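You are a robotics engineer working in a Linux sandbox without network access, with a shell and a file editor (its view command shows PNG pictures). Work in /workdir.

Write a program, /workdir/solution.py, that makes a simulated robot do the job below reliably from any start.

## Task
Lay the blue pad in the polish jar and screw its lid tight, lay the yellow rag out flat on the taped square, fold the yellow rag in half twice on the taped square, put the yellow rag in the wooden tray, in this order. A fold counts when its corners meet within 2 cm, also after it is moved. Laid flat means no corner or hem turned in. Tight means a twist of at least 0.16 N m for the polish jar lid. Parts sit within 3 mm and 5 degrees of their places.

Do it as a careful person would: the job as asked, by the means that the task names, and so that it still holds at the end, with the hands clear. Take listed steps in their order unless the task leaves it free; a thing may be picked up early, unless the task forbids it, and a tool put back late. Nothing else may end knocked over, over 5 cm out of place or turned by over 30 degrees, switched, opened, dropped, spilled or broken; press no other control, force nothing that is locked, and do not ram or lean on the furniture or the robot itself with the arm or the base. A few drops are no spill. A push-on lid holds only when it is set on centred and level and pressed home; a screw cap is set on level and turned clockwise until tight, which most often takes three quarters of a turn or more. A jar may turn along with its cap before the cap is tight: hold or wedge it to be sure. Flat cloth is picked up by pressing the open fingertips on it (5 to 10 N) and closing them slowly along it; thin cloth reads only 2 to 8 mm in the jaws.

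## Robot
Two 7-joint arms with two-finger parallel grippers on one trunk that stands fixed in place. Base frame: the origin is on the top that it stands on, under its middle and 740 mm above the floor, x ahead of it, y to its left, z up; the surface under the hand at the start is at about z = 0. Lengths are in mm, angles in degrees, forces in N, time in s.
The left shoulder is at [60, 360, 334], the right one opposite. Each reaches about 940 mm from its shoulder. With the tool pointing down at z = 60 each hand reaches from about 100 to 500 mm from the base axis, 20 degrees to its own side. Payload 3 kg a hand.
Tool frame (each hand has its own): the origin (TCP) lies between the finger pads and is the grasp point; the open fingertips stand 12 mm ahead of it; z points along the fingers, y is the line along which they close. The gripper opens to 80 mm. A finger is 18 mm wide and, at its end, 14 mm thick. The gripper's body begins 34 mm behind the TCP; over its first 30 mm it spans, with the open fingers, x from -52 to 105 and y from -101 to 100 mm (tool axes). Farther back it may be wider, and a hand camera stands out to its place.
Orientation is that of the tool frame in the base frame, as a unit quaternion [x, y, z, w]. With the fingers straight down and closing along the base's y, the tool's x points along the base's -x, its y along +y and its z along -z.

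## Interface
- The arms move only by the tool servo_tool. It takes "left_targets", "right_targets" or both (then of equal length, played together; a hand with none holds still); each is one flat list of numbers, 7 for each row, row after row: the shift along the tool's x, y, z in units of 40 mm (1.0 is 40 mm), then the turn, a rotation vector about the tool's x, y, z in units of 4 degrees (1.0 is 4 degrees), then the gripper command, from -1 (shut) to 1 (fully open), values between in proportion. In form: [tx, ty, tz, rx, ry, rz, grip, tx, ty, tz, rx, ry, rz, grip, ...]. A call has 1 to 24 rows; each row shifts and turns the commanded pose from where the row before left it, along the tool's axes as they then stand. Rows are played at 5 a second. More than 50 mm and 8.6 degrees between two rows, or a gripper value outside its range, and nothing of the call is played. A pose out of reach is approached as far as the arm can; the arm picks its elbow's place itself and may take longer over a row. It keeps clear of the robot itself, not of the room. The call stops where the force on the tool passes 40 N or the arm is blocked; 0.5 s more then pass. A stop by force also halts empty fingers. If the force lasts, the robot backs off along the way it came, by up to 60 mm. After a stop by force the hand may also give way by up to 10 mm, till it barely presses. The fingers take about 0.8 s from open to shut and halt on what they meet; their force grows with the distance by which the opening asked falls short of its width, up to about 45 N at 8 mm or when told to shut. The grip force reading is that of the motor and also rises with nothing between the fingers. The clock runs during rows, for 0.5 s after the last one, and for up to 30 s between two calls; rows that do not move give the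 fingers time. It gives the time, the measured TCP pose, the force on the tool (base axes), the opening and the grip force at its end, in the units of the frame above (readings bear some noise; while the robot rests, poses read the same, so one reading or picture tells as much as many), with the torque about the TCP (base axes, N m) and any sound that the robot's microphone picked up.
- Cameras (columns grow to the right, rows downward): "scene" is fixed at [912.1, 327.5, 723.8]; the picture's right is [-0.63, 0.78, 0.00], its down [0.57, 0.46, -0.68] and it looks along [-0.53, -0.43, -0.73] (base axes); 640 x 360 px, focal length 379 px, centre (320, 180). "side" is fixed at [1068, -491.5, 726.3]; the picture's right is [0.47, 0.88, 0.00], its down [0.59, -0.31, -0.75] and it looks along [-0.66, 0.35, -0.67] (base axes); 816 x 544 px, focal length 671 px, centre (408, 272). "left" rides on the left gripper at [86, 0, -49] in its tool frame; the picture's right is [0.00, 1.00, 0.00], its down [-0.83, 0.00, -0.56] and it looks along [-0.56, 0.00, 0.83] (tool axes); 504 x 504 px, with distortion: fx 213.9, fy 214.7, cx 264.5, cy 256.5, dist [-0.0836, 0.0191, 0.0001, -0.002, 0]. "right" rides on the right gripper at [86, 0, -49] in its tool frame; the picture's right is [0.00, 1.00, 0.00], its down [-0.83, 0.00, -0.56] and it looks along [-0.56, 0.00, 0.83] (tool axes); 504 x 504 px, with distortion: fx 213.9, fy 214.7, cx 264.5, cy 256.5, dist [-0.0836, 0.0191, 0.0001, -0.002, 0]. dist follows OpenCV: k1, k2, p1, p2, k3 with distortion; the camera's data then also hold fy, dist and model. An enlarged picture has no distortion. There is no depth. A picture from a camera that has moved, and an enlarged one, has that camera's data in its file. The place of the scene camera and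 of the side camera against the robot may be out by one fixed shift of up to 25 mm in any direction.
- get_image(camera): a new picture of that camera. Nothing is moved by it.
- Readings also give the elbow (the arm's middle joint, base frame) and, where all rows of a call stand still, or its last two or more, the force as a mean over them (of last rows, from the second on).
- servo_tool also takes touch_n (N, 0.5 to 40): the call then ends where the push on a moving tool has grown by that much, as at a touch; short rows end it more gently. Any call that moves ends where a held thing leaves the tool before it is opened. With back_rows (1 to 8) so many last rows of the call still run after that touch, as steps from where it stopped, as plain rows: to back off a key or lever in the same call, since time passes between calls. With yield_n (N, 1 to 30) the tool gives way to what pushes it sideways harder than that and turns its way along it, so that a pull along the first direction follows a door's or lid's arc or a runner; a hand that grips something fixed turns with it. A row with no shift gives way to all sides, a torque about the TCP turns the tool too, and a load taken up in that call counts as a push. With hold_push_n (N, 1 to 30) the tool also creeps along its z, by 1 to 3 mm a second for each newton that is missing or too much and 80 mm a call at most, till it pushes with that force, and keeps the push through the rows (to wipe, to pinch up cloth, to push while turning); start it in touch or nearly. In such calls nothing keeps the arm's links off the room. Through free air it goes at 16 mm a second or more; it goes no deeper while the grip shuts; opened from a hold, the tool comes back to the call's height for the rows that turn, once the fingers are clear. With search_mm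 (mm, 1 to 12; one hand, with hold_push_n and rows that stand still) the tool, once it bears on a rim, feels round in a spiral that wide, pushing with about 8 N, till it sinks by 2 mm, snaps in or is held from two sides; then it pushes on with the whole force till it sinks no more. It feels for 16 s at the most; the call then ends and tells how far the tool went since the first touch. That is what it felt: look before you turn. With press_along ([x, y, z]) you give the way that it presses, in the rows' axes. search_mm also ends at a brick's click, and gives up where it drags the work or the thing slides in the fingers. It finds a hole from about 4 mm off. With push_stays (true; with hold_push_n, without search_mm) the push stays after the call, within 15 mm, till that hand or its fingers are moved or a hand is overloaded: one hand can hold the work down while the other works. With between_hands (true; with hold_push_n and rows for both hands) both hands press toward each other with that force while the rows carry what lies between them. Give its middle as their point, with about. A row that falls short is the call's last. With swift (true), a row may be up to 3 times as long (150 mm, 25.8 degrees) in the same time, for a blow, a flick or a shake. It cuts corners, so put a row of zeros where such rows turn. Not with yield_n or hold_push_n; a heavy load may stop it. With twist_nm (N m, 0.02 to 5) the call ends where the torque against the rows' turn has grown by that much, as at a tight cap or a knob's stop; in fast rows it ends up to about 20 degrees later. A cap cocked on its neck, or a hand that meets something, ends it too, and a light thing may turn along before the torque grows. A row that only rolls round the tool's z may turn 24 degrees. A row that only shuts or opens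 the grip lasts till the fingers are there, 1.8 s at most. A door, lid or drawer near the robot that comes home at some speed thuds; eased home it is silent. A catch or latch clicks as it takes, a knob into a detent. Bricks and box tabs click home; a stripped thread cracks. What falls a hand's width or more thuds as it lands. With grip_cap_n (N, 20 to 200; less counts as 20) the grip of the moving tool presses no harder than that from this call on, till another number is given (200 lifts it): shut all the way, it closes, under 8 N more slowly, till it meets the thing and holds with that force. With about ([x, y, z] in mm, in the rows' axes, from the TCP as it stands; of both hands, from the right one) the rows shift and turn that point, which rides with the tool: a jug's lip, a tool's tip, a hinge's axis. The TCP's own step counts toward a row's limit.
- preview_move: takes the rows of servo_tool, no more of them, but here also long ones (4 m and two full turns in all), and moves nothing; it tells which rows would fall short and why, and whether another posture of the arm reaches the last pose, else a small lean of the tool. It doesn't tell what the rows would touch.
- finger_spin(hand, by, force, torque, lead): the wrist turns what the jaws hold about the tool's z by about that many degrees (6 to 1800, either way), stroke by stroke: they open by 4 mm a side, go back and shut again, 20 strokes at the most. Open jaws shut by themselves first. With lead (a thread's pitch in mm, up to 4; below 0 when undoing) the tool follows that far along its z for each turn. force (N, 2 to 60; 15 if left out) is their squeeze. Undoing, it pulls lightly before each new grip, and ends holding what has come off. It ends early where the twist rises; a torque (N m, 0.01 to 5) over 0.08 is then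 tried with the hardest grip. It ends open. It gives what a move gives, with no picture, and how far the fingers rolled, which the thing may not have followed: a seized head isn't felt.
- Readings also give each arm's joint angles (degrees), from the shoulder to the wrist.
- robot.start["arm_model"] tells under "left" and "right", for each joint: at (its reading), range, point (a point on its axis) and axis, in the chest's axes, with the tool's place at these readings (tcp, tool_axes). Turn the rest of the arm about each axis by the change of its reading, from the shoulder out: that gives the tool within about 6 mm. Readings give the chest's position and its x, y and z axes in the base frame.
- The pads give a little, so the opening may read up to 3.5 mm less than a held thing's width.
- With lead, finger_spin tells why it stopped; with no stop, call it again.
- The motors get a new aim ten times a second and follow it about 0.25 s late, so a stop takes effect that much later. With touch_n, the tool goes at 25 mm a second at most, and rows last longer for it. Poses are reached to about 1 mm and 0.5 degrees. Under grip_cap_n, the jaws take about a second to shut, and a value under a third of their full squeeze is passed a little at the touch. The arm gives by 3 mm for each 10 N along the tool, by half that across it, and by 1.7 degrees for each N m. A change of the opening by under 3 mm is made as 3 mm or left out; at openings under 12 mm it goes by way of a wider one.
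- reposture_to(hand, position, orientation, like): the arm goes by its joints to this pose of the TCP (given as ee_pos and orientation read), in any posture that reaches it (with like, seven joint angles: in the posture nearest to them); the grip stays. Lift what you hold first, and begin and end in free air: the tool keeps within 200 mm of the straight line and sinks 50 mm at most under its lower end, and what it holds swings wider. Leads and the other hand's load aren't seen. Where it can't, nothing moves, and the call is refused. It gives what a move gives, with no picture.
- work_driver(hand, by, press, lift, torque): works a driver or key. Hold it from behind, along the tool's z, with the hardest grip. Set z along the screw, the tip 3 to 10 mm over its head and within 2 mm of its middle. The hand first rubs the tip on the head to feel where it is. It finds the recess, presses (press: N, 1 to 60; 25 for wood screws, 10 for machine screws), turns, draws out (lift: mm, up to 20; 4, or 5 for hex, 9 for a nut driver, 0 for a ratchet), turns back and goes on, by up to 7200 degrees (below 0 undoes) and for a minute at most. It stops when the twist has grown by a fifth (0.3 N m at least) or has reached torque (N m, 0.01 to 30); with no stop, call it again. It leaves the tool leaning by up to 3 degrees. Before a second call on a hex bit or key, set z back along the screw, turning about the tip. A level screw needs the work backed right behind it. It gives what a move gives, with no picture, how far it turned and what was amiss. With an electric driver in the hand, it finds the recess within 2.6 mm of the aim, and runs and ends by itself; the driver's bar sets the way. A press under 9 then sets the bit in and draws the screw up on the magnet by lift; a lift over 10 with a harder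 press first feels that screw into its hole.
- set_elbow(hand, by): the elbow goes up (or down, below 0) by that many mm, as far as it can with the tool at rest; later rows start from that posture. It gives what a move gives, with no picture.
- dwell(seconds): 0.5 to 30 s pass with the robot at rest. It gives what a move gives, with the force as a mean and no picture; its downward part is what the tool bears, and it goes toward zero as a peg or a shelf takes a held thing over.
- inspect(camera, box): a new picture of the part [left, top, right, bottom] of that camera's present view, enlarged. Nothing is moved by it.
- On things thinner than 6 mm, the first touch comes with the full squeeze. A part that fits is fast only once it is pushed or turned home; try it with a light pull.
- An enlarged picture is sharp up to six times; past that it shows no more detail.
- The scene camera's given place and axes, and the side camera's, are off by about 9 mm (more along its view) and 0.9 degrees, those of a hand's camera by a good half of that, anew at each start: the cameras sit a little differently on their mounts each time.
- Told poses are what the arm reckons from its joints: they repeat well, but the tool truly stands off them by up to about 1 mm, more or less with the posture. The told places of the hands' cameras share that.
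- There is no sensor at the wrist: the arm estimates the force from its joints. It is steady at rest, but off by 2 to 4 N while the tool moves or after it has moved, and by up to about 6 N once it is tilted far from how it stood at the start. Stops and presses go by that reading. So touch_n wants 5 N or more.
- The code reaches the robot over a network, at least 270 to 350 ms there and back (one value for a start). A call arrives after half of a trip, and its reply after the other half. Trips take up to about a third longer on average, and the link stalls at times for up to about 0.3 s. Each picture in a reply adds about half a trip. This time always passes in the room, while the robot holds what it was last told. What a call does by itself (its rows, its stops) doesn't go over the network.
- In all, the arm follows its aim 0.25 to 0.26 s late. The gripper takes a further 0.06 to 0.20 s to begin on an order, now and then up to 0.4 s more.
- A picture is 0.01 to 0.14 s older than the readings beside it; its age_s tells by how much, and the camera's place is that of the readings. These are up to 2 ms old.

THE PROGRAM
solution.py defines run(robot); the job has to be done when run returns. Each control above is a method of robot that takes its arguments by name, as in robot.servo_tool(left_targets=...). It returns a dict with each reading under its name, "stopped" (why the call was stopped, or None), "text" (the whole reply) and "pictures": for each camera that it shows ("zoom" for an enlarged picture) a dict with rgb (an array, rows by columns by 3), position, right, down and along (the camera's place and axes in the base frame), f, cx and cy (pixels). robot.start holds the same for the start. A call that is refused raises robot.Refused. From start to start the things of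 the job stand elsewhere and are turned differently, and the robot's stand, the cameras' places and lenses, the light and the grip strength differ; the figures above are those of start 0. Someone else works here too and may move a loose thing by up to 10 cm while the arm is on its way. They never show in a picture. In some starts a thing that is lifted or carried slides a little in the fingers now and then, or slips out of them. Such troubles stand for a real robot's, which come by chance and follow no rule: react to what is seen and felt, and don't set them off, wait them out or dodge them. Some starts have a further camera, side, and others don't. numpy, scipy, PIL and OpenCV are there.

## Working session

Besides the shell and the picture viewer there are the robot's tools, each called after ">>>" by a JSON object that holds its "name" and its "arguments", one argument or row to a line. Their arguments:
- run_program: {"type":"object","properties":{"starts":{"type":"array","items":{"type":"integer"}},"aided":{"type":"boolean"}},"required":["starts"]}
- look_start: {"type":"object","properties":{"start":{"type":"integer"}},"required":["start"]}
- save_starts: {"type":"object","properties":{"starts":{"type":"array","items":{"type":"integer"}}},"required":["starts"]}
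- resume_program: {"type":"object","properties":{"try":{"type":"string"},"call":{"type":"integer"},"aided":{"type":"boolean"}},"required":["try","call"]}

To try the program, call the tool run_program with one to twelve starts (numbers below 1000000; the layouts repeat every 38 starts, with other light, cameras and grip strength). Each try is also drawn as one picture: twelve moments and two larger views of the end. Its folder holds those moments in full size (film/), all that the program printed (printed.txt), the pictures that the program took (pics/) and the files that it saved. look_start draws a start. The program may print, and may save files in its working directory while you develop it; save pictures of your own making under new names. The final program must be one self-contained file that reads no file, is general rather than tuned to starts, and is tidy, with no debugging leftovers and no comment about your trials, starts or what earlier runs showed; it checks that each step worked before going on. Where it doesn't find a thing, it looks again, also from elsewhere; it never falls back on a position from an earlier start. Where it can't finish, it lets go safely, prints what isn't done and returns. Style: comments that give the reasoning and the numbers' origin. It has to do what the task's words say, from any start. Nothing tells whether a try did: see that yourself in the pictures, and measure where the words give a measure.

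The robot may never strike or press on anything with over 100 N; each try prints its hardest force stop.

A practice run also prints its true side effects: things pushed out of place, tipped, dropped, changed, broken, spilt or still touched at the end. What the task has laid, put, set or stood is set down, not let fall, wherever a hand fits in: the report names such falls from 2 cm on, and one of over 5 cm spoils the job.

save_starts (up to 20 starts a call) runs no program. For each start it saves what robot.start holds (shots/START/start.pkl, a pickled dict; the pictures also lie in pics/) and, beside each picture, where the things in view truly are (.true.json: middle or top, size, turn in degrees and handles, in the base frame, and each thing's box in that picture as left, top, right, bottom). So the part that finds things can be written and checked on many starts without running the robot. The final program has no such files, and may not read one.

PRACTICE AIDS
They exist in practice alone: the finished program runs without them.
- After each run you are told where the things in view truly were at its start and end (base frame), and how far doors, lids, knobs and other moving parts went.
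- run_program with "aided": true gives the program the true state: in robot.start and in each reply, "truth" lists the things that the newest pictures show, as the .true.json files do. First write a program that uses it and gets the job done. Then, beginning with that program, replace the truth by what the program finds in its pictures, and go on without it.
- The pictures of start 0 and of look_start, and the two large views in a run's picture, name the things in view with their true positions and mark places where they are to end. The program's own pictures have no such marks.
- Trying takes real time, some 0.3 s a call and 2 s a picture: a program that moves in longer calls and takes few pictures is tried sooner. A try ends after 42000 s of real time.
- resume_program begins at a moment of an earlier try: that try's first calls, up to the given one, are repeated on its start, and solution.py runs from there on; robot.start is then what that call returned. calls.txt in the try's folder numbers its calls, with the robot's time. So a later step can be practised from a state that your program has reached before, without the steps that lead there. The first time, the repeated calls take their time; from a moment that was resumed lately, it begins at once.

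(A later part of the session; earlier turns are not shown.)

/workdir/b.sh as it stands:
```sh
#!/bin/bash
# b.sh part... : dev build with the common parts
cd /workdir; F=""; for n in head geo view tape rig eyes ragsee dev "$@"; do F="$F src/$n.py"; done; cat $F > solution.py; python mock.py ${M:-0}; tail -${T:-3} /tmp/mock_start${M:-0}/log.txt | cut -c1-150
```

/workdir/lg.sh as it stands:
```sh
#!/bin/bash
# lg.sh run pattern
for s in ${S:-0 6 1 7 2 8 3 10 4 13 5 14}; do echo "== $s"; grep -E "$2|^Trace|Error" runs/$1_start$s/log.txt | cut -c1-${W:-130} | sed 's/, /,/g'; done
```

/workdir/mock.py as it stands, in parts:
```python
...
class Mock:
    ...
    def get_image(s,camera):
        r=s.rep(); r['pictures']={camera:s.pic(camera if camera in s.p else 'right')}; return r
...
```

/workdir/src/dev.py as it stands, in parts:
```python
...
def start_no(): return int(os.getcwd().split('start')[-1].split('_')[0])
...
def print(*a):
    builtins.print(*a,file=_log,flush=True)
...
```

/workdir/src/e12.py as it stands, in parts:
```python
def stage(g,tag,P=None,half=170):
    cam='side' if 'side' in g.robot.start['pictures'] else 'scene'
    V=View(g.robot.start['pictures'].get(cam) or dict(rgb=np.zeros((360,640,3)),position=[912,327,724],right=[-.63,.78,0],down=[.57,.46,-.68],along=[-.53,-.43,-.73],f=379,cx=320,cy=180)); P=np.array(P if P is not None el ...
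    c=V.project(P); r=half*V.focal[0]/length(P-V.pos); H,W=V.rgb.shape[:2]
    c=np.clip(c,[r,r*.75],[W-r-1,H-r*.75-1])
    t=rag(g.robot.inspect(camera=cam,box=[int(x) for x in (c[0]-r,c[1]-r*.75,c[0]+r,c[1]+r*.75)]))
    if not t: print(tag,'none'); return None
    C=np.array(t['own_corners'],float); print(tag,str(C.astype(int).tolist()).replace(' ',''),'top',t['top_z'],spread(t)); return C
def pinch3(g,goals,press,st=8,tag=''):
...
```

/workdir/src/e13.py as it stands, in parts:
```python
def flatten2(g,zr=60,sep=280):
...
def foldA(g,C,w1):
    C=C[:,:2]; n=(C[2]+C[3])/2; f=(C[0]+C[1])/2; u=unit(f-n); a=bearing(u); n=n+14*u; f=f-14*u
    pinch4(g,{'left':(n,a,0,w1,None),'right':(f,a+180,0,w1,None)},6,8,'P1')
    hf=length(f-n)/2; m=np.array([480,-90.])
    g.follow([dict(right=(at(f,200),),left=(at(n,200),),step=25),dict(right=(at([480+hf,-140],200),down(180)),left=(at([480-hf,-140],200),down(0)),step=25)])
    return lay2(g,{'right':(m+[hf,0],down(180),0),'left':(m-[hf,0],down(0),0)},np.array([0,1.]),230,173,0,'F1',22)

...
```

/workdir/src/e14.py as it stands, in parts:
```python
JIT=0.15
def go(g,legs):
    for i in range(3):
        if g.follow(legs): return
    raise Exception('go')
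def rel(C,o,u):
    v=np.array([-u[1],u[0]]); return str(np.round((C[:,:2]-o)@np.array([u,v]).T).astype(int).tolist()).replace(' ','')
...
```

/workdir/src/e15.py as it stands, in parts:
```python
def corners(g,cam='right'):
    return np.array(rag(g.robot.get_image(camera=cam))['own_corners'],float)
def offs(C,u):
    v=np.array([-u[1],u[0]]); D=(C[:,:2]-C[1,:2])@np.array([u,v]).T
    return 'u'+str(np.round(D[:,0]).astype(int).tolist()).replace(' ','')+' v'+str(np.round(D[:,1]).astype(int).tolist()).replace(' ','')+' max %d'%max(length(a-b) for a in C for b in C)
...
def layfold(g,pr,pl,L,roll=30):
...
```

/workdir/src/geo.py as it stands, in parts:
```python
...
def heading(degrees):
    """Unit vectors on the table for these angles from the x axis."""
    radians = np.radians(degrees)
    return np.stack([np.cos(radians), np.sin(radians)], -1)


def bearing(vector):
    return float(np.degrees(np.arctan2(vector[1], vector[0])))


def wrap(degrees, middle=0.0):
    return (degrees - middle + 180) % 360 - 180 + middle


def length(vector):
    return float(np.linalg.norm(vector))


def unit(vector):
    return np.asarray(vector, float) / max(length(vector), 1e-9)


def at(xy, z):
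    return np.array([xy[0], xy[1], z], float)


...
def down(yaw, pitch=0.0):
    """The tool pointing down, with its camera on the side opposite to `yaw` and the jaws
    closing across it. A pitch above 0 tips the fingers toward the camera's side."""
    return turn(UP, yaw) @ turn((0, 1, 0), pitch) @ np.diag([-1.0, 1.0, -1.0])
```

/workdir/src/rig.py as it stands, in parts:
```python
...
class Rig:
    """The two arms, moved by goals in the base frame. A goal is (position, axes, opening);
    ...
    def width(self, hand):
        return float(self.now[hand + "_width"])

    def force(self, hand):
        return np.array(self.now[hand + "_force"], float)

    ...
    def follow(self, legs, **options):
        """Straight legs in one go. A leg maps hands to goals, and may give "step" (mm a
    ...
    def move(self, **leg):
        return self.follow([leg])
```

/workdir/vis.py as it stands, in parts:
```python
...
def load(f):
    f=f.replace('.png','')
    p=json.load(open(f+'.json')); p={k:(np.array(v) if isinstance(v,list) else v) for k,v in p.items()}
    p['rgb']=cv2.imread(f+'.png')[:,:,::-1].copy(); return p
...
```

View /tmp/a.png

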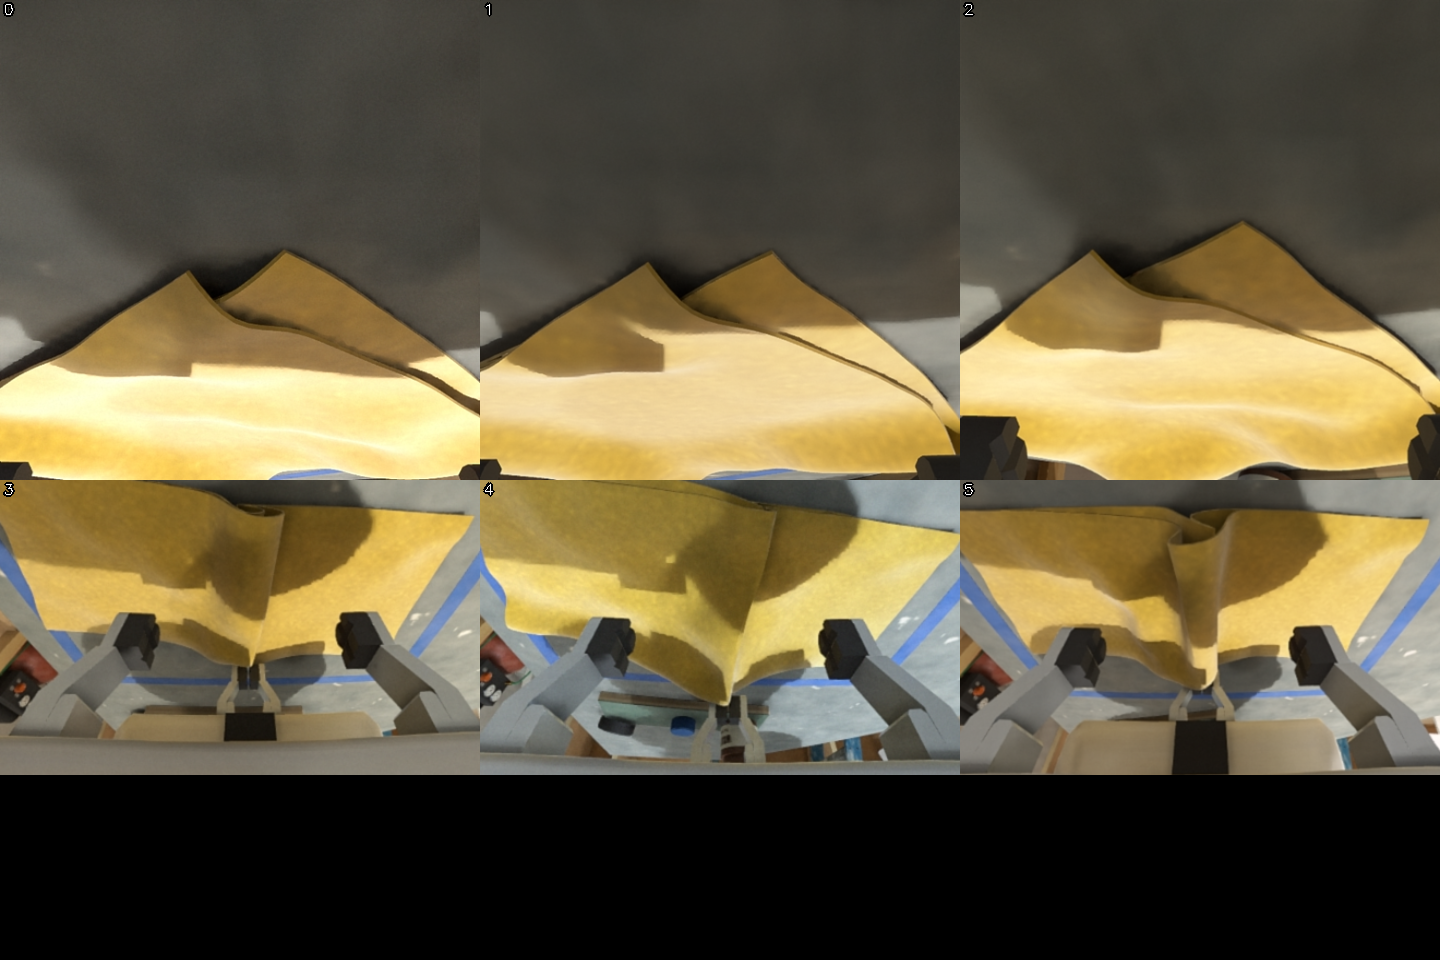

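```bash
cd /workdir; cat > src/e16.py <<'E'
def fold2c(g,C,wc,h,d0,wg,d1,d2,zc=25,ci=142,hi=14):
    u=unit(C[0]+C[1]-C[2]-C[3]); v=np.array([-u[1],u[0]]); a=bearing(v); bot=(C[1]+C[2])/2; bot=bot+u*((C.mean(0)-bot)@u)
    cre=bot+v*ci-2*u; hem=bot+v*hi
    go(g,[dict(right=(at(hem-v*60,130),down(a),wg),left=(at(cre+v*60,130),down(a+180),wc))]); g.move(right=(at(hem,85),),left=(at(cre,60),))
    P=pinch3(g,{'left':(cre,a+180,0,wc,None)},5,8,'PC')
    q=length(cre-hem); pl=P['left'][0]; back=q-np.sqrt(q*q-(h*.8)**2)
    def rep(tag):
        K=corners(g); print(' ',tag,'gather T %d B %d'%(376-length(K[0]-K[3]),372-length(K[1]-K[2])),rel(K,bot,u)); return K
    both=lambda d,z,w=None,**k:dict(left=(pl+at(v*d,h),),right=(at(hem+v*(back+d),z),None,w),**k)
    g.follow([both(0,85,step=8),both(d0,85,step=8,rest=1)]); K=rep('seed')
    hem=hem+u*((K[:,:2].mean(0)-hem)@u)
    g.follow([both(d0,zc,step=15),both(d0+d1,zc,step=6,rest=1)]); rep('guide')
    ws=[w for w in (44,32,20) if w<wg-6]+[0]
    g.follow([both(d0+d1+d2*(i+1)/len(ws),zc,w) for i,w in enumerate(ws)]+[dict(right=(None,),rest=3)]); rep('clamp w%.1f'%g.width('right'))
    d=d0+d1+d2; pr=at(hem+v*(d+back*.2),zc+25); pl=at(pl[:2]+v*d,zc+25)
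    g.follow([dict(right=(pr,),left=(pl,),step=10,rest=1)])
    return layfold(g,pr,pl,153)
def drag(g,C,u,mode,z0=0):
    v=np.array([-u[1],u[0]]); c=C[3,:2]; goal=C[:3,:2].mean(0); d=goal-c; yaw=wrap(bearing(u)+90,60)
    if length(d)<5: return C
    if mode<3:
        z=z0+(19.5,18,16)[mode]; p=c+u*24+v*22; e=p+d+unit(d)*2
        g.follow([dict(right=(at(p,z0+70),down(yaw),0)),dict(right=(at(p,z+8),),step=20),dict(right=(at(p,z),),step=3,rest=1),dict(right=(at(e,z),),step=5,rest=1)]); f=g.force('right')[2]
        g.follow([dict(right=(at(e,z+8),),step=4),dict(right=(at(e,z0+70),))])
    else:
        p=c+u*42+v*16; e=p+d+u*21; e=p+d; f=0
        g.move(right=(at(p,z0+70),down(yaw),42))
        z=z0+17.5
        g.follow([dict(right=(at(p,z+8),),step=20),dict(right=(at(p,z),),step=3,rest=1)]+[dict(right=(at(p,z+JIT*(-1)**i),None,w)) for i,w in enumerate((34,26,18,0))]); f=g.width('right')
        g.follow([dict(right=(at(p,z+8),),step=4),dict(right=(at(e-u*15,z+8),),step=6),dict(right=(at(e,z+5),),step=6),dict(right=(None,None,42),rest=2),dict(right=(at(e,z0+70),))])
    K=corners(g); print('  drag',mode,'f',f,'want',rel(np.array([d]),0,u),'moved',rel(K-C,0,u),offs(K,u)); return K
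def carry3(g,C,ins=50):
    tray=[x for x in g.robot.start['truth'] if x['name']=='wooden tray'][0]; tc=np.array((tray.get('top') or tray['centre'])[:2]); ta=tray['yaw']+180
    c=C[:,:2].mean(0)+[183,78]; inw=np.array([-1.,0]); w=ins+12; p=c+inw*(ins-w/2)
    go(g,[dict(right=(at(p,100),down(90),w),left=(at([450,200],250),))]); g.robot.get_image(camera='right')
    P=pinch3(g,{'right':(p,90,0,w,inw*(w/2-2))},4,8,'P3'); print('  P3',offs(corners(g),-inw))
    way=heading(ta); L=205-ins; p=P['right'][0]; end=234-ins
    Q=lambda d,z,**kw:dict(right=(at(tc+way*(d-112),z),down(ta+90)),**kw)
    assert g.follow([dict(right=(at(p+[-60,0,0],L+65),),step=25),Q(-30,L+65,step=30,rest=2)])
    H=stage(g,'T hang',at(tc-way*150,130),200)
    assert g.follow([Q(-30,L+25,step=20),Q(30,L+12,step=20),Q(end-10,42,step=20),Q(end,30,step=10)])
    g.follow([dict(right=(g.aim['right'][0]+at(way*4,0),None,20),rest=1),dict(right=(g.aim['right'][0]+at(way*12,40),),step=12)])
    g.move(right=(at(tc-[10,0],200),down(0,30),80)); C=corners(g)
    print('  TRAY',offs(C,way),rel(C,tc,way),C[:,2].tolist()); return C,way
E
cat > src/m22.py <<'E'
def main(robot):
    g=Rig(robot); s=start_no()
    k=[0,1,2,3,4,5,6,7,8,10,13,14].index(s); V=k%3; mode=k//3
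    print('VAR',V,'mode',mode)
    C=foldA(g,flatten2(g),40)[:,:2]
    if max(length(C[0]-C[1]),length(C[2]-C[3]))>30: return
    C=fold2c(g,C,*[(80,20,24,58,0,15),(42,30,8,44,32,6),(80,15,5,44,32,6)][V])
    if np.ptp(C[:,:2],axis=0).max()<60 or 'mock' in os.getcwd():
        u=np.array([1.,0])
        for i in range(2): C=drag(g,C,u,mode)
        C,way=carry3(g,C)
        if np.ptp(C[:,:2],axis=0).max()<60 or 'mock' in os.getcwd(): drag(g,C,way,mode,6)
E
./b.sh e10 e12 e13 e14 e15 e16 m22
```

```text
mock ok 66 calls 153 s
T hang [[660,-200,1],[660,-195,1],[300,-195,1],[300,-200,1]] top 62.0 [5, 5, 360, 360, 360, 360]
  TRAY u[5,0,44,49] v[1,0,-357,-357] max 360 [[-311,78],[-316,77],[-272,-280],[-267,-280]] [1.0, 1.0, 1.0, 1.0]
  drag 0 f 0.0 want [[-33,238]] moved [[0,0],[0,0],[0,0],[0,0]] u[5,0,44,49] v[1,0,-357,-357] max 360
```

>>> {"name": "run_program", "arguments": {
  "starts": [0,1,2,3,4,5,6,7,8,10,13,14],
  "aided": true
}}

```text
start 0: the program ran to its end; ended at 150 s after 57 calls; force stops 0; side effects: none; picture: runs/031_start0/film.png
truly, at the start (base frame, mm): polish jar middle [467.0, 188.0, 38.0], turned 161.0 degrees; blue polish pad middle [542.0, 163.0, 20.0], turned 161.0 degrees; polish jar lid middle [649.0, 168.0, 16.0], turned 90.0 degrees; yellow rag middle [472.0, -135.0, 19.0], its own corners [[579.0, -167.0, 1.0], [546.0, -86.0, 1.0], [496.0, -42.0, 24.0], [334.0, -226.0, 2.0]], 29% lying open; taped square top [480.0, -140.0, 0.0], turned 90.0 degrees; wooden tray top [545.0, -499.0, 6.0], turned 83.0 degrees; polish board middle [542.0, 163.0, 6.0], turned 161.0 degrees; wooden tray middle [545.0, -499.0, 20.0], turned 83.0 degrees
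truly, at the end (base frame, mm): polish jar middle [467.0, 188.0, 38.0], turned 161.0 degrees; blue polish pad middle [542.0, 163.0, 20.0], turned 161.0 degrees; polish jar lid middle [649.0, 168.0, 16.0], turned 90.0 degrees; yellow rag middle [551.0, -466.0, 17.0], its own corners [[468.0, -376.0, 22.0], [554.0, -351.0, 1.0], [619.0, -342.0, 50.0], [490.0, -425.0, 22.0]], 30% lying open; taped square top [480.0, -140.0, 0.0], turned 90.0 degrees; wooden tray top [545.0, -499.0, 6.0], turned 83.0 degrees; wooden tray middle [545.0, -499.0, 20.0], turned 83.0 degrees; polish board middle [542.0, 163.0, 6.0], turned 161.0 degrees

start 1: the program ran to its end; ended at 154 s after 63 calls; force stops 1, the hardest at 40 N; side effects: none; picture: runs/031_start1/film.png
truly, at the start (base frame, mm): polish jar middle [427.0, 193.0, 38.0], turned 164.0 degrees; blue polish pad middle [635.0, 179.0, 15.0], turned 50.0 degrees; polish jar lid middle [605.0, 108.0, 15.0], turned 114.0 degrees; yellow rag middle [472.0, -135.0, 19.0], its own corners [[579.0, -167.0, 1.0], [546.0, -86.0, 1.0], [496.0, -42.0, 24.0], [334.0, -226.0, 2.0]], 29% lying open; taped square top [480.0, -140.0, 0.0], turned 90.0 degrees; wooden tray top [479.0, -508.0, 6.0], turned 102.0 degrees; polish board middle [504.0, 171.0, 6.0], turned 164.0 degrees; wooden tray middle [479.0, -508.0, 20.0], turned 102.0 degrees
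truly, at the end (base frame, mm): polish jar middle [427.0, 193.0, 38.0], turned 164.0 degrees; blue polish pad middle [635.0, 179.0, 15.0], turned 50.0 degrees; polish jar lid middle [605.0, 108.0, 15.0], turned 114.0 degrees; yellow rag middle [562.0, -102.0, 10.0], its own corners [[544.0, -176.0, 2.0], [548.0, -162.0, 1.0], [542.0, -171.0, 1.0], [501.0, -198.0, 13.0]], 25% lying open; taped square top [480.0, -140.0, 0.0], turned 90.0 degrees; wooden tray top [479.0, -508.0, 6.0], turned 102.0 degrees; polish board middle [504.0, 171.0, 6.0], turned 164.0 degrees; wooden tray middle [479.0, -508.0, 20.0], turned 102.0 degrees

start 2: the program ran to its end; ended at 143 s after 60 calls; force stops 0; side effects: none; picture: runs/031_start2/film.png
truly, at the start (base frame, mm): polish jar middle [461.0, 175.0, 38.0], turned 174.0 degrees; blue polish pad middle [541.0, 166.0, 20.0], turned 174.0 degrees; polish jar lid middle [622.0, 178.0, 19.0], turned -51.0 degrees; yellow rag middle [472.0, -135.0, 19.0], its own corners [[579.0, -167.0, 1.0], [546.0, -86.0, 1.0], [496.0, -42.0, 24.0], [334.0, -226.0, 2.0]], 29% lying open; taped square top [480.0, -140.0, 0.0], turned 90.0 degrees; wooden tray top [473.0, -491.0, 6.0], turned 90.0 degrees; polish board middle [541.0, 166.0, 6.0], turned 174.0 degrees; wooden tray middle [473.0, -491.0, 20.0], turned 90.0 degrees
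truly, at the end (base frame, mm): polish jar middle [461.0, 175.0, 38.0], turned 174.0 degrees; blue polish pad middle [541.0, 166.0, 20.0], turned 174.0 degrees; polish jar lid middle [622.0, 178.0, 19.0], turned -51.0 degrees; yellow rag middle [474.0, -505.0, 12.0], its own corners [[399.0, -400.0, 7.0], [402.0, -405.0, 9.0], [429.0, -401.0, 11.0], [408.0, -426.0, 11.0]], 26% lying open; taped square top [480.0, -140.0, 0.0], turned 90.0 degrees; wooden tray top [473.0, -491.0, 6.0], turned 90.0 degrees; wooden tray middle [473.0, -491.0, 20.0], turned 90.0 degrees; polish board middle [541.0, 166.0, 6.0], turned 174.0 degrees

start 3: the program ran to its end; ended at 144 s after 57 calls; force stops 0; side effects: none; picture: runs/031_start3/film.png
truly, at the start (base frame, mm): polish jar middle [451.0, 167.0, 38.0], turned 174.0 degrees; blue polish pad middle [530.0, 159.0, 20.0], turned 174.0 degrees; polish jar lid middle [632.0, 188.0, 16.0], turned -35.0 degrees; yellow rag middle [472.0, -135.0, 19.0], its own corners [[579.0, -167.0, 1.0], [546.0, -86.0, 1.0], [496.0, -42.0, 24.0], [334.0, -226.0, 2.0]], 29% lying open; taped square top [480.0, -140.0, 0.0], turned 90.0 degrees; wooden tray top [524.0, -503.0, 6.0], turned 92.0 degrees; polish board middle [530.0, 159.0, 6.0], turned 174.0 degrees; wooden tray middle [524.0, -503.0, 20.0], turned 92.0 degrees
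truly, at the end (base frame, mm): polish jar middle [451.0, 167.0, 38.0], turned 174.0 degrees; blue polish pad middle [530.0, 159.0, 20.0], turned 174.0 degrees; polish jar lid middle [632.0, 188.0, 16.0], turned -35.0 degrees; yellow rag middle [507.0, -520.0, 19.0], its own corners [[433.0, -407.0, 7.0], [501.0, -436.0, 29.0], [511.0, -426.0, 32.0], [526.0, -446.0, 30.0]], 22% lying open; taped square top [480.0, -140.0, 0.0], turned 90.0 degrees; wooden tray top [524.0, -503.0, 6.0], turned 92.0 degrees; wooden tray middle [524.0, -503.0, 20.0], turned 92.0 degrees; polish board middle [530.0, 159.0, 6.0], turned 174.0 degrees

start 4: the program ran to its end; ended at 165 s after 61 calls; force stops 0; side effects: none; picture: runs/031_start4/film.png
truly, at the start (base frame, mm): polish jar middle [424.0, 187.0, 38.0], turned 173.0 degrees; blue polish pad middle [504.0, 177.0, 20.0], turned 173.0 degrees; polish jar lid middle [605.0, 199.0, 17.0], turned -16.0 degrees; yellow rag middle [472.0, -135.0, 19.0], its own corners [[579.0, -167.0, 1.0], [546.0, -86.0, 1.0], [496.0, -42.0, 24.0], [334.0, -226.0, 2.0]], 29% lying open; taped square top [480.0, -140.0, 0.0], turned 90.0 degrees; wooden tray top [534.0, -507.0, 6.0], turned 85.0 degrees; polish board middle [504.0, 177.0, 6.0], turned 173.0 degrees; wooden tray middle [534.0, -507.0, 20.0], turned 85.0 degrees
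truly, at the end (base frame, mm): polish jar middle [424.0, 187.0, 38.0], turned 173.0 degrees; blue polish pad middle [504.0, 177.0, 20.0], turned 173.0 degrees; polish jar lid middle [605.0, 199.0, 17.0], turned -16.0 degrees; yellow rag middle [572.0, -103.0, 11.0], its own corners [[546.0, -174.0, 4.0], [557.0, -177.0, 2.0], [553.0, -186.0, 1.0], [508.0, -200.0, 10.0]], 25% lying open; taped square top [480.0, -140.0, 0.0], turned 90.0 degrees; wooden tray top [534.0, -507.0, 6.0], turned 85.0 degrees; polish board middle [504.0, 177.0, 6.0], turned 173.0 degrees; wooden tray middle [534.0, -507.0, 20.0], turned 85.0 degrees

start 5: the program ran to its end; ended at 151 s after 60 calls; force stops 0; side effects: none; picture: runs/031_start5/film.png
truly, at the start (base frame, mm): polish jar middle [460.0, 180.0, 38.0], turned 164.0 degrees; blue polish pad middle [537.0, 157.0, 20.0], turned 164.0 degrees; polish jar lid middle [650.0, 158.0, 15.0], turned -65.0 degrees; yellow rag middle [472.0, -135.0, 19.0], its own corners [[579.0, -167.0, 1.0], [546.0, -86.0, 1.0], [496.0, -42.0, 24.0], [334.0, -226.0, 2.0]], 29% lying open; taped square top [480.0, -140.0, 0.0], turned 90.0 degrees; wooden tray top [474.0, -490.0, 6.0], turned 93.0 degrees; polish board middle [537.0, 157.0, 6.0], turned 164.0 degrees; wooden tray middle [474.0, -490.0, 20.0], turned 93.0 degrees
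truly, at the end (base frame, mm): polish jar middle [460.0, 180.0, 38.0], turned 164.0 degrees; blue polish pad middle [537.0, 157.0, 20.0], turned 164.0 degrees; polish jar lid middle [650.0, 158.0, 15.0], turned -65.0 degrees; yellow rag middle [468.0, -486.0, 11.0], its own corners [[395.0, -385.0, 7.0], [412.0, -382.0, 9.0], [421.0, -380.0, 15.0], [400.0, -402.0, 10.0]], 26% lying open; taped square top [480.0, -140.0, 0.0], turned 90.0 degrees; wooden tray top [474.0, -490.0, 6.0], turned 93.0 degrees; wooden tray middle [474.0, -490.0, 20.0], turned 93.0 degrees; polish board middle [537.0, 157.0, 6.0], turned 164.0 degrees

start 6: the program ran to its end; ended at 149 s after 60 calls; force stops 0; side effects: none; picture: runs/031_start6/film.png
truly, at the start (base frame, mm): polish jar middle [465.0, 148.0, 38.0], turned -163.0 degrees; blue polish pad middle [541.0, 171.0, 20.0], turned -163.0 degrees; polish jar lid middle [646.0, 196.0, 19.0], turned 62.0 degrees; yellow rag middle [472.0, -135.0, 19.0], its own corners [[579.0, -167.0, 1.0], [546.0, -86.0, 1.0], [496.0, -42.0, 24.0], [334.0, -226.0, 2.0]], 29% lying open; taped square top [480.0, -140.0, 0.0], turned 90.0 degrees; wooden tray top [526.0, -499.0, 6.0], turned 98.0 degrees; polish board middle [541.0, 171.0, 6.0], turned -163.0 degrees; wooden tray middle [526.0, -499.0, 20.0], turned 98.0 degrees
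truly, at the end (base frame, mm): polish jar middle [465.0, 148.0, 38.0], turned -163.0 degrees; blue polish pad middle [541.0, 171.0, 20.0], turned -163.0 degrees; polish jar lid middle [646.0, 196.0, 19.0], turned 62.0 degrees; yellow rag middle [532.0, -520.0, 13.0], its own corners [[488.0, -409.0, 7.0], [487.0, -416.0, 9.0], [529.0, -393.0, 7.0], [482.0, -422.0, 12.0]], 26% lying open; taped square top [480.0, -140.0, 0.0], turned 90.0 degrees; wooden tray top [526.0, -499.0, 6.0], turned 98.0 degrees; wooden tray middle [526.0, -499.0, 20.0], turned 98.0 degrees; polish board middle [541.0, 171.0, 6.0], turned -163.0 degrees

start 7: the program ran to its end; ended at 152 s after 60 calls; force stops 0; side effects: none; picture: runs/031_start7/film.png
truly, at the start (base frame, mm): polish jar middle [433.0, 179.0, 38.0], turned 180.0 degrees; blue polish pad middle [513.0, 178.0, 20.0], turned 180.0 degrees; polish jar lid middle [633.0, 178.0, 18.0], turned -163.0 degrees; yellow rag middle [472.0, -135.0, 19.0], its own corners [[579.0, -167.0, 1.0], [546.0, -86.0, 1.0], [496.0, -42.0, 24.0], [334.0, -226.0, 2.0]], 29% lying open; taped square top [480.0, -140.0, 0.0], turned 90.0 degrees; wooden tray top [570.0, -493.0, 6.0], turned 87.0 degrees; polish board middle [513.0, 178.0, 6.0], turned 180.0 degrees; wooden tray middle [570.0, -493.0, 20.0], turned 87.0 degrees
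truly, at the end (base frame, mm): polish jar middle [433.0, 179.0, 38.0], turned 180.0 degrees; blue polish pad middle [513.0, 178.0, 20.0], turned 180.0 degrees; polish jar lid middle [633.0, 178.0, 18.0], turned -163.0 degrees; yellow rag middle [561.0, -501.0, 13.0], its own corners [[503.0, -412.0, 7.0], [507.0, -388.0, 7.0], [495.0, -391.0, 8.0], [496.0, -418.0, 16.0]], 26% lying open; taped square top [480.0, -140.0, 0.0], turned 90.0 degrees; wooden tray top [570.0, -493.0, 6.0], turned 87.0 degrees; wooden tray middle [570.0, -493.0, 20.0], turned 87.0 degrees; polish board middle [513.0, 178.0, 6.0], turned 180.0 degrees

start 8: the program ran to its end; ended at 110 s after 40 calls; force stops 0; side effects: none; picture: runs/031_start8/film.png
truly, at the start (base frame, mm): polish jar middle [427.0, 191.0, 38.0], turned 173.0 degrees; blue polish pad middle [506.0, 181.0, 20.0], turned 173.0 degrees; polish jar lid middle [618.0, 124.0, 14.0], turned 142.0 degrees; yellow rag middle [472.0, -135.0, 19.0], its own corners [[579.0, -167.0, 1.0], [546.0, -86.0, 1.0], [496.0, -42.0, 24.0], [334.0, -226.0, 2.0]], 29% lying open; taped square top [480.0, -140.0, 0.0], turned 90.0 degrees; wooden tray top [561.0, -490.0, 6.0], turned 86.0 degrees; polish board middle [506.0, 181.0, 6.0], turned 173.0 degrees; wooden tray middle [561.0, -490.0, 20.0], turned 86.0 degrees
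truly, at the end (base frame, mm): polish jar middle [427.0, 191.0, 38.0], turned 173.0 degrees; blue polish pad middle [506.0, 181.0, 20.0], turned 173.0 degrees; polish jar lid middle [618.0, 124.0, 14.0], turned 142.0 degrees; yellow rag middle [495.0, -113.0, 11.0], its own corners [[423.0, -177.0, 1.0], [464.0, -165.0, 1.0], [397.0, -188.0, 1.0], [405.0, -196.0, 6.0]], 24% lying open; taped square top [480.0, -140.0, 0.0], turned 90.0 degrees; wooden tray top [561.0, -490.0, 6.0], turned 86.0 degrees; polish board middle [506.0, 181.0, 6.0], turned 173.0 degrees; wooden tray middle [561.0, -490.0, 20.0], turned 86.0 degrees

start 10: the program ran to its end; ended at 192 s after 67 calls; force stops 0; side effects: none; picture: runs/031_start10/film.png
truly, at the start (base frame, mm): polish jar middle [503.0, 168.0, 38.0], turned -175.0 degrees; blue polish pad middle [583.0, 175.0, 20.0], turned -175.0 degrees; polish jar lid middle [662.0, 182.0, 19.0], turned -175.0 degrees; yellow rag middle [472.0, -135.0, 19.0], its own corners [[579.0, -167.0, 1.0], [546.0, -86.0, 1.0], [496.0, -42.0, 24.0], [334.0, -226.0, 2.0]], 29% lying open; taped square top [480.0, -140.0, 0.0], turned 90.0 degrees; wooden tray top [567.0, -492.0, 6.0], turned 91.0 degrees; polish board middle [583.0, 175.0, 6.0], turned -175.0 degrees; wooden tray middle [567.0, -492.0, 20.0], turned 91.0 degrees
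truly, at the end (base frame, mm): polish jar middle [503.0, 168.0, 38.0], turned -175.0 degrees; blue polish pad middle [583.0, 175.0, 20.0], turned -175.0 degrees; polish jar lid middle [662.0, 182.0, 19.0], turned -175.0 degrees; yellow rag middle [569.0, -497.0, 14.0], its own corners [[488.0, -432.0, 7.0], [485.0, -435.0, 8.0], [513.0, -388.0, 7.0], [487.0, -396.0, 7.0]], 26% lying open; taped square top [480.0, -140.0, 0.0], turned 90.0 degrees; wooden tray top [567.0, -492.0, 6.0], turned 91.0 degrees; wooden tray middle [567.0, -492.0, 20.0], turned 91.0 degrees; polish board middle [583.0, 175.0, 6.0], turned -175.0 degrees

start 13: the program ran to its end; ended at 156 s after 60 calls; force stops 0; side effects: none; picture: runs/031_start13/film.png
truly, at the start (base frame, mm): polish jar middle [629.0, 94.0, 33.0], turned 82.0 degrees; blue polish pad middle [534.0, 183.0, 20.0], turned 163.0 degrees; polish jar lid middle [662.0, 181.0, 14.0], turned -101.0 degrees; yellow rag middle [472.0, -135.0, 19.0], its own corners [[579.0, -167.0, 1.0], [546.0, -86.0, 1.0], [496.0, -42.0, 24.0], [334.0, -226.0, 2.0]], 29% lying open; taped square top [480.0, -140.0, 0.0], turned 90.0 degrees; wooden tray top [498.0, -505.0, 6.0], turned 80.0 degrees; polish board middle [534.0, 183.0, 6.0], turned 163.0 degrees; wooden tray middle [498.0, -505.0, 20.0], turned 80.0 degrees
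truly, at the end (base frame, mm): polish jar middle [629.0, 94.0, 33.0], turned 82.0 degrees; blue polish pad middle [534.0, 183.0, 20.0], turned 163.0 degrees; polish jar lid middle [662.0, 181.0, 14.0], turned -101.0 degrees; yellow rag middle [489.0, -502.0, 15.0], its own corners [[451.0, -409.0, 7.0], [453.0, -391.0, 7.0], [438.0, -385.0, 7.0], [449.0, -412.0, 12.0]], 26% lying open; taped square top [480.0, -140.0, 0.0], turned 90.0 degrees; wooden tray top [498.0, -505.0, 6.0], turned 80.0 degrees; wooden tray middle [498.0, -505.0, 20.0], turned 80.0 degrees; polish board middle [534.0, 183.0, 6.0], turned 163.0 degrees

start 14: the program ran to its end; ended at 164 s after 61 calls; force stops 1, the hardest at 40 N; side effects: none; picture: runs/031_start14/film.png
truly, at the start (base frame, mm): polish jar middle [446.0, 176.0, 38.0], turned 172.0 degrees; blue polish pad middle [526.0, 166.0, 20.0], turned 172.0 degrees; polish jar lid middle [610.0, 171.0, 19.0], turned 82.0 degrees; yellow rag middle [472.0, -135.0, 19.0], its own corners [[579.0, -167.0, 1.0], [546.0, -86.0, 1.0], [496.0, -42.0, 24.0], [334.0, -226.0, 2.0]], 29% lying open; taped square top [480.0, -140.0, 0.0], turned 90.0 degrees; wooden tray top [477.0, -493.0, 6.0], turned 93.0 degrees; polish board middle [526.0, 166.0, 6.0], turned 172.0 degrees; wooden tray middle [477.0, -493.0, 20.0], turned 93.0 degrees
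truly, at the end (base frame, mm): polish jar middle [446.0, 176.0, 38.0], turned 172.0 degrees; blue polish pad middle [526.0, 166.0, 20.0], turned 172.0 degrees; polish jar lid middle [610.0, 171.0, 19.0], turned 82.0 degrees; yellow rag middle [466.0, -488.0, 14.0], its own corners [[379.0, -426.0, 7.0], [366.0, -426.0, 7.0], [361.0, -423.0, 7.0], [434.0, -415.0, 14.0]], 24% lying open; taped square top [480.0, -140.0, 0.0], turned 90.0 degrees; wooden tray top [477.0, -493.0, 6.0], turned 93.0 degrees; wooden tray middle [477.0, -493.0, 20.0], turned 93.0 degrees; polish board middle [526.0, 166.0, 6.0], turned 172.0 degrees
```

```bash
cd /workdir; S="0 3 6 10 1 4 7 13 2 5 8 14" W=135 ./lg.sh 031 "VAR|guide|clamp|hang z|  F2 |TRAY|drag|  P3 u" | sed 's/gather //; s/\.0//g'
```

```text
== 0
VAR 0 mode 0
  guide T 66 B 58 [[157,16],[155,23],[-158,30],[-152,26]]
  clamp w4 T 103 B 85 [[145,16],[143,23],[-143,29],[-127,24]]
  hang z [19,20,15,47] y [-181,-188,-186,-205]
  F2 u[11,0,-3,25] v[1,0,-6,-21] max 32
  drag 0 f -0.3 want [[-22,19]] moved [[-4,4],[-4,4],[-5,4],[-18,15]] u[11,0,-4,11] v[1,0,-6,-10] max 16
  drag 0 f 0.2 want [[-9,8]] moved [[-10,10],[-9,12],[-10,12],[-10,10]] u[10,0,-5,10] v[-1,0,-6,-12] max 16
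  P3 u[10,0,-4,18] v[0,0,-6,-10] max 22
  TRAY u[35,0,-17,81] v[-82,0,63,-55] max 157 [[-113,-91],[-148,-9],[-165,54],[-67,-64]] [22,1,50,22]
== 3
VAR 0 mode 1
  guide T 49 B 35 [[170,16],[168,22],[-168,26],[-156,22]]
  clamp w6.3 T 92 B 66 [[148,14],[149,18],[-156,26],[-135,20]]
  hang z [20,14,7,30] y [-196,-203,-197,-197]
  F2 u[16,0,-5,15] v[-5,0,0,-6] max 22
  drag 1 f -1.1 want [[-11,4]] moved [[-14,5],[-14,7],[-14,7],[-14,6]] u[16,0,-5,15] v[-7,0,0,-7] max 22
  drag 1 f 0.8 want [[-11,5]] moved [[-14,6],[-13,7],[-14,8],[-14,6]] u[15,0,-6,14] v[-8,0,1,-8] max 22
  P3 u[16,0,-5,18] v[-7,0,1,-7] max 25
  TRAY u[-31,0,-10,11] v[-67,0,10,25] max 103 [[-99,-88],[-68,-21],[-77,-10],[-57,4]] [7,29,32,30]
== 6
VAR 0 mode 2
  guide T 68 B 60 [[158,17],[156,24],[-155,25],[-149,21]]
  clamp w4 T 107 B 83 [[143,17],[143,24],[-145,30],[-125,23]]
  hang z [32,30,1,41] y [-198,-193,-148,-200]
  F2 u[11,0,-27,3] v[-12,0,32,-10] max 58
  drag 2 f 3.9 want [[-8,17]] moved [[-11,17],[-10,19],[-26,29],[-11,19]] u[10,0,-43,2] v[-14,0,42,-10] max 77
  drag 2 f 3.1 want [[-13,19]] moved [[-17,22],[-16,23],[-11,28],[-18,23]] u[9,0,-38,0] v[-15,0,47,-10] max 77
  P3 u[9,0,-31,7] v[-15,0,47,-9] max 73
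  TRAY u[-7,0,-17,5] v[2,0,41,-5] max 51 [[-79,-46],[-72,-48],[-90,-8],[-67,-53]] [7,9,8,12]
  drag 2 f 3.6 want [[-13,19]] moved [[-15,21],[-15,21],[-15,25],[-15,20]] u[-7,0,-17,5] v[2,0,45,-6] max 55
== 10
VAR 0 mode 3
  guide T 42 B 35 [[166,25],[158,29],[-177,2],[-167,-3]]
  clamp w4.7 T 58 B 50 [[146,20],[140,26],[-181,22],[-171,16]]
  hang z [27,20,1,3] y [-211,-197,-160,-165]
  F2 u[5,0,-25,-25] v[-11,0,31,24] max 51
  drag 3 f 2.2 want [[18,-17]] moved [[-4,-1],[-6,-1],[-16,4],[13,16]] u[7,0,-35,-6] v[-11,0,36,41] max 63
  drag 3 f 2.5 want [[-3,-33]] moved [[9,-1],[9,-2],[4,-14],[3,-36]] u[7,0,-40,-12] v[-10,0,24,7] max 58
  P3 u[7,0,-40,-10] v[-11,0,24,5] max 59
  TRAY u[-3,0,-48,-40] v[3,0,28,1] max 55 [[-57,-79],[-54,-82],[-102,-54],[-94,-81]] [7,8,7,7]
  drag 3 f 0 want [[23,10]] moved [[-4,1],[-4,1],[-3,2],[-3,3]] u[-3,0,-47,-39] v[3,0,29,3] max 54
== 1
VAR 1 mode 0
  guide T 60 B 34 [[159,10],[165,12],[-172,20],[-156,22]]
  clamp w3.2 T 90 B 45 [[141,8],[160,12],[-166,22],[-144,22]]
  hang z [21,2,1,20] y [-204,-203,-208,-203]
  F2 u[-2,0,-5,-43] v[-5,0,-7,-11] max 50
  drag 0 f 4.7 want [[41,7]] moved [[46,10],[49,17],[47,16],[41,-1]] u[-5,0,-7,-51] v[-12,0,-8,-29] max 59
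  drag 0 f 2.5 want [[47,22]] moved [[47,22],[46,23],[46,23],[49,17]] u[-4,0,-7,-48] v[-13,0,-8,-35] max 60
  P3 u[-4,0,-7,-47] v[-14,0,-9,-36] max 60
  TRAY u[13,0,8,25] v[-7,0,-8,-53] max 60 [[-311,133],[-324,139],[-317,132],[-299,86]] [2,1,1,13]
  drag 0 f 0.1 want [[-19,49]] moved [[0,0],[0,0],[0,0],[0,0]] u[13,0,8,25] v[-7,0,-8,-53] max 60
== 4
VAR 1 mode 1
  guide T 58 B 28 [[162,12],[170,14],[-173,20],[-155,20]]
  clamp w3.1 T 89 B 43 [[140,9],[161,13],[-167,20],[-146,21]]
  hang z [18,1,1,20] y [-195,-201,-210,-204]
  F2 u[-7,0,-2,-49] v[6,0,-8,-9] max 51
  drag 1 f 9 want [[46,8]] moved [[49,9],[51,10],[48,9],[49,2]] u[-9,0,-5,-51] v[5,0,-9,-17] max 54
  drag 1 f 7.6 want [[46,16]] moved [[48,16],[49,17],[50,17],[50,12]] u[-10,0,-4,-50] v[4,0,-9,-22] max 54
  P3 u[-10,0,-4,-47] v[3,0,-9,-23] max 53
  TRAY u[-2,0,9,27] v[-11,0,-3,-47] max 54 [[-333,-17],[-331,-6],[-321,-9],[-304,-53]] [4,2,1,10]
  drag 1 f 0.3 want [[-25,42]] moved [[0,0],[0,0],[0,0],[0,0]] u[-2,0,9,27] v[-11,0,-3,-47] max 54
== 7
VAR 1 mode 2
  guide T 59 B 31 [[161,11],[168,13],[-172,22],[-155,24]]
  clamp w3.4 T 89 B 43 [[142,9],[162,13],[-166,23],[-144,23]]
  hang z [21,1,1,19] y [-204,-204,-208,-202]
  F2 u[23,0,-3,15] v[-5,0,-11,-8] max 26
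  drag 2 f 1.1 want [[-8,3]] moved [[-8,1],[-7,15],[-11,0],[-9,1]] u[22,0,-7,13] v[-19,0,-26,-22] max 29
  drag 2 f 1.5 want [[-8,7]] moved [[-10,9],[-9,9],[-10,10],[-10,9]] u[21,0,-8,12] v[-19,0,-25,-22] max 29
  P3 u[21,0,-5,14] v[-18,0,-20,-19] max 27
  TRAY u[25,0,5,31] v[-3,0,-12,-8] max 34 [[-53,-77],[-78,-74],[-74,-86],[-47,-83]] [7,7,8,17]
  drag 2 f 2.7 want [[-22,4]] moved [[-24,6],[-23,6],[-24,6],[-24,5]] u[24,0,4,31] v[-3,0,-12,-9] max 33
== 13
VAR 1 mode 3
  guide T 57 B 30 [[162,11],[169,14],[-172,20],[-156,20]]
  clamp w3.2 T 89 B 42 [[142,8],[162,13],[-167,22],[-144,20]]
  hang z [19,1,1,20] y [-197,-202,-207,-204]
  F2 u[-9,0,-38,-18] v[6,0,-12,-13] max 39
  drag 3 f 2.2 want [[2,11]] moved [[-4,10],[-4,8],[-5,9],[-1,16]] u[-9,0,-39,-15] v[8,0,-11,-5] max 40
  P3 u[-9,0,-40,-18] v[9,0,-8,-5] max 40
  TRAY u[19,0,-1,35] v[1,0,-16,-28] max 46 [[-87,-64],[-106,-65],[-107,-82],[-71,-94]] [7,7,9,15]
  drag 3 f 2.5 want [[-29,23]] moved [[1,1],[2,1],[0,2],[-12,29]] u[18,0,-3,21] v[1,0,-16,0] max 29
== 2
VAR 2 mode 0
  guide T 63 B 62 [[163,19],[157,23],[-152,36],[-149,31]]
  clamp w4.7 T 79 B 76 [[148,14],[143,18],[-152,40],[-148,36]]
  hang z [28,30,1,16] y [-208,-204,-162,-179]
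  F2 u[5,0,-31,-15] v[-9,0,39,26] max 60
  drag 0 f -2.7 want [[6,-16]] moved [[5,-8],[4,-8],[3,-9],[8,-18]] u[6,0,-32,-11] v[-9,0,38,16] max 60
  drag 0 f -1.1 want [[2,-6]] moved [[0,0],[0,0],[0,0],[0,0]] u[6,0,-32,-11] v[-9,0,38,16] max 60
  P3 u[6,0,-33,-11] v[-9,0,39,17] max 61
  TRAY u[-5,0,-4,22] v[-3,0,27,7] max 32 [[-91,-74],[-86,-71],[-90,-44],[-64,-64]] [7,9,11,11]
  drag 0 f -2.9 want [[-25,1]] moved [[0,0],[0,0],[0,0],[-1,-1]] u[-5,0,-4,21] v[-3,0,27,6] max 32
== 5
VAR 2 mode 1
  guide T 80 B 73 [[150,13],[146,20],[-152,29],[-145,25]]
  clamp w4.5 T 111 B 86 [[138,11],[139,19],[-146,28],[-126,21]]
  hang z [35,25,24,45] y [-213,-201,-200,-207]
  F2 u[21,0,-3,17] v[-20,0,-6,-12] max 29
  drag 1 f 0.2 want [[-11,3]] moved [[-10,5],[-9,6],[-9,6],[-12,4]] u[20,0,-3,14] v[-21,0,-6,-14] max 29
  drag 1 f 0.3 want [[-8,5]] moved [[-10,6],[-9,7],[-9,7],[-10,6]] u[19,0,-3,13] v[-22,0,-6,-15] max 29
  P3 u[19,0,-4,14] v[-22,0,-6,-15] max 29
  TRAY u[4,0,-6,21] v[-17,0,9,-11] max 34 [[-85,-85],[-89,-67],[-94,-58],[-67,-79]] [7,9,15,9]
  drag 1 f 2.1 want [[-22,8]] moved [[-24,11],[-22,11],[-18,11],[-25,9]] u[2,0,-2,19] v[-17,0,9,-13] max 30
== 8
VAR 2 mode 2
  guide T 53 B 47 [[164,30],[163,33],[-161,43],[-158,37]]
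  clamp w6.8 T 73 B 54 [[153,28],[161,35],[-156,44],[-149,37]]
  hang z [22,1,12,24] y [-176,-161,-180,-191]
  F2 u[-41,0,-67,-59] v[-12,0,-23,-31] max 70
== 14
VAR 2 mode 3
  guide T 87 B 79 [[148,14],[146,20],[-146,24],[-140,20]]
  clamp w4.4 T 124 B 102 [[130,6],[128,13],[-141,24],[-121,17]]
  hang z [34,34,25,49] y [-208,-210,-200,-209]
  F2 u[11,0,-12,9] v[-3,0,9,1] max 26
  drag 3 f 0 want [[-9,1]] moved [[0,0],[0,0],[0,0],[-1,2]] u[11,0,-12,8] v[-3,0,9,3] max 26
  drag 3 f 8.1 want [[-8,-1]] moved [[-8,-2],[-7,-1],[14,-9],[-2,-4]] u[10,0,9,13] v[-4,0,1,0] max 13
  P3 u[9,0,8,12] v[-3,0,1,-1] max 12
  TRAY u[1,0,-3,-7] v[13,0,-5,68] max 73 [[-72,-94],[-73,-107],[-76,-112],[-80,-39]] [7,7,7,14]
```

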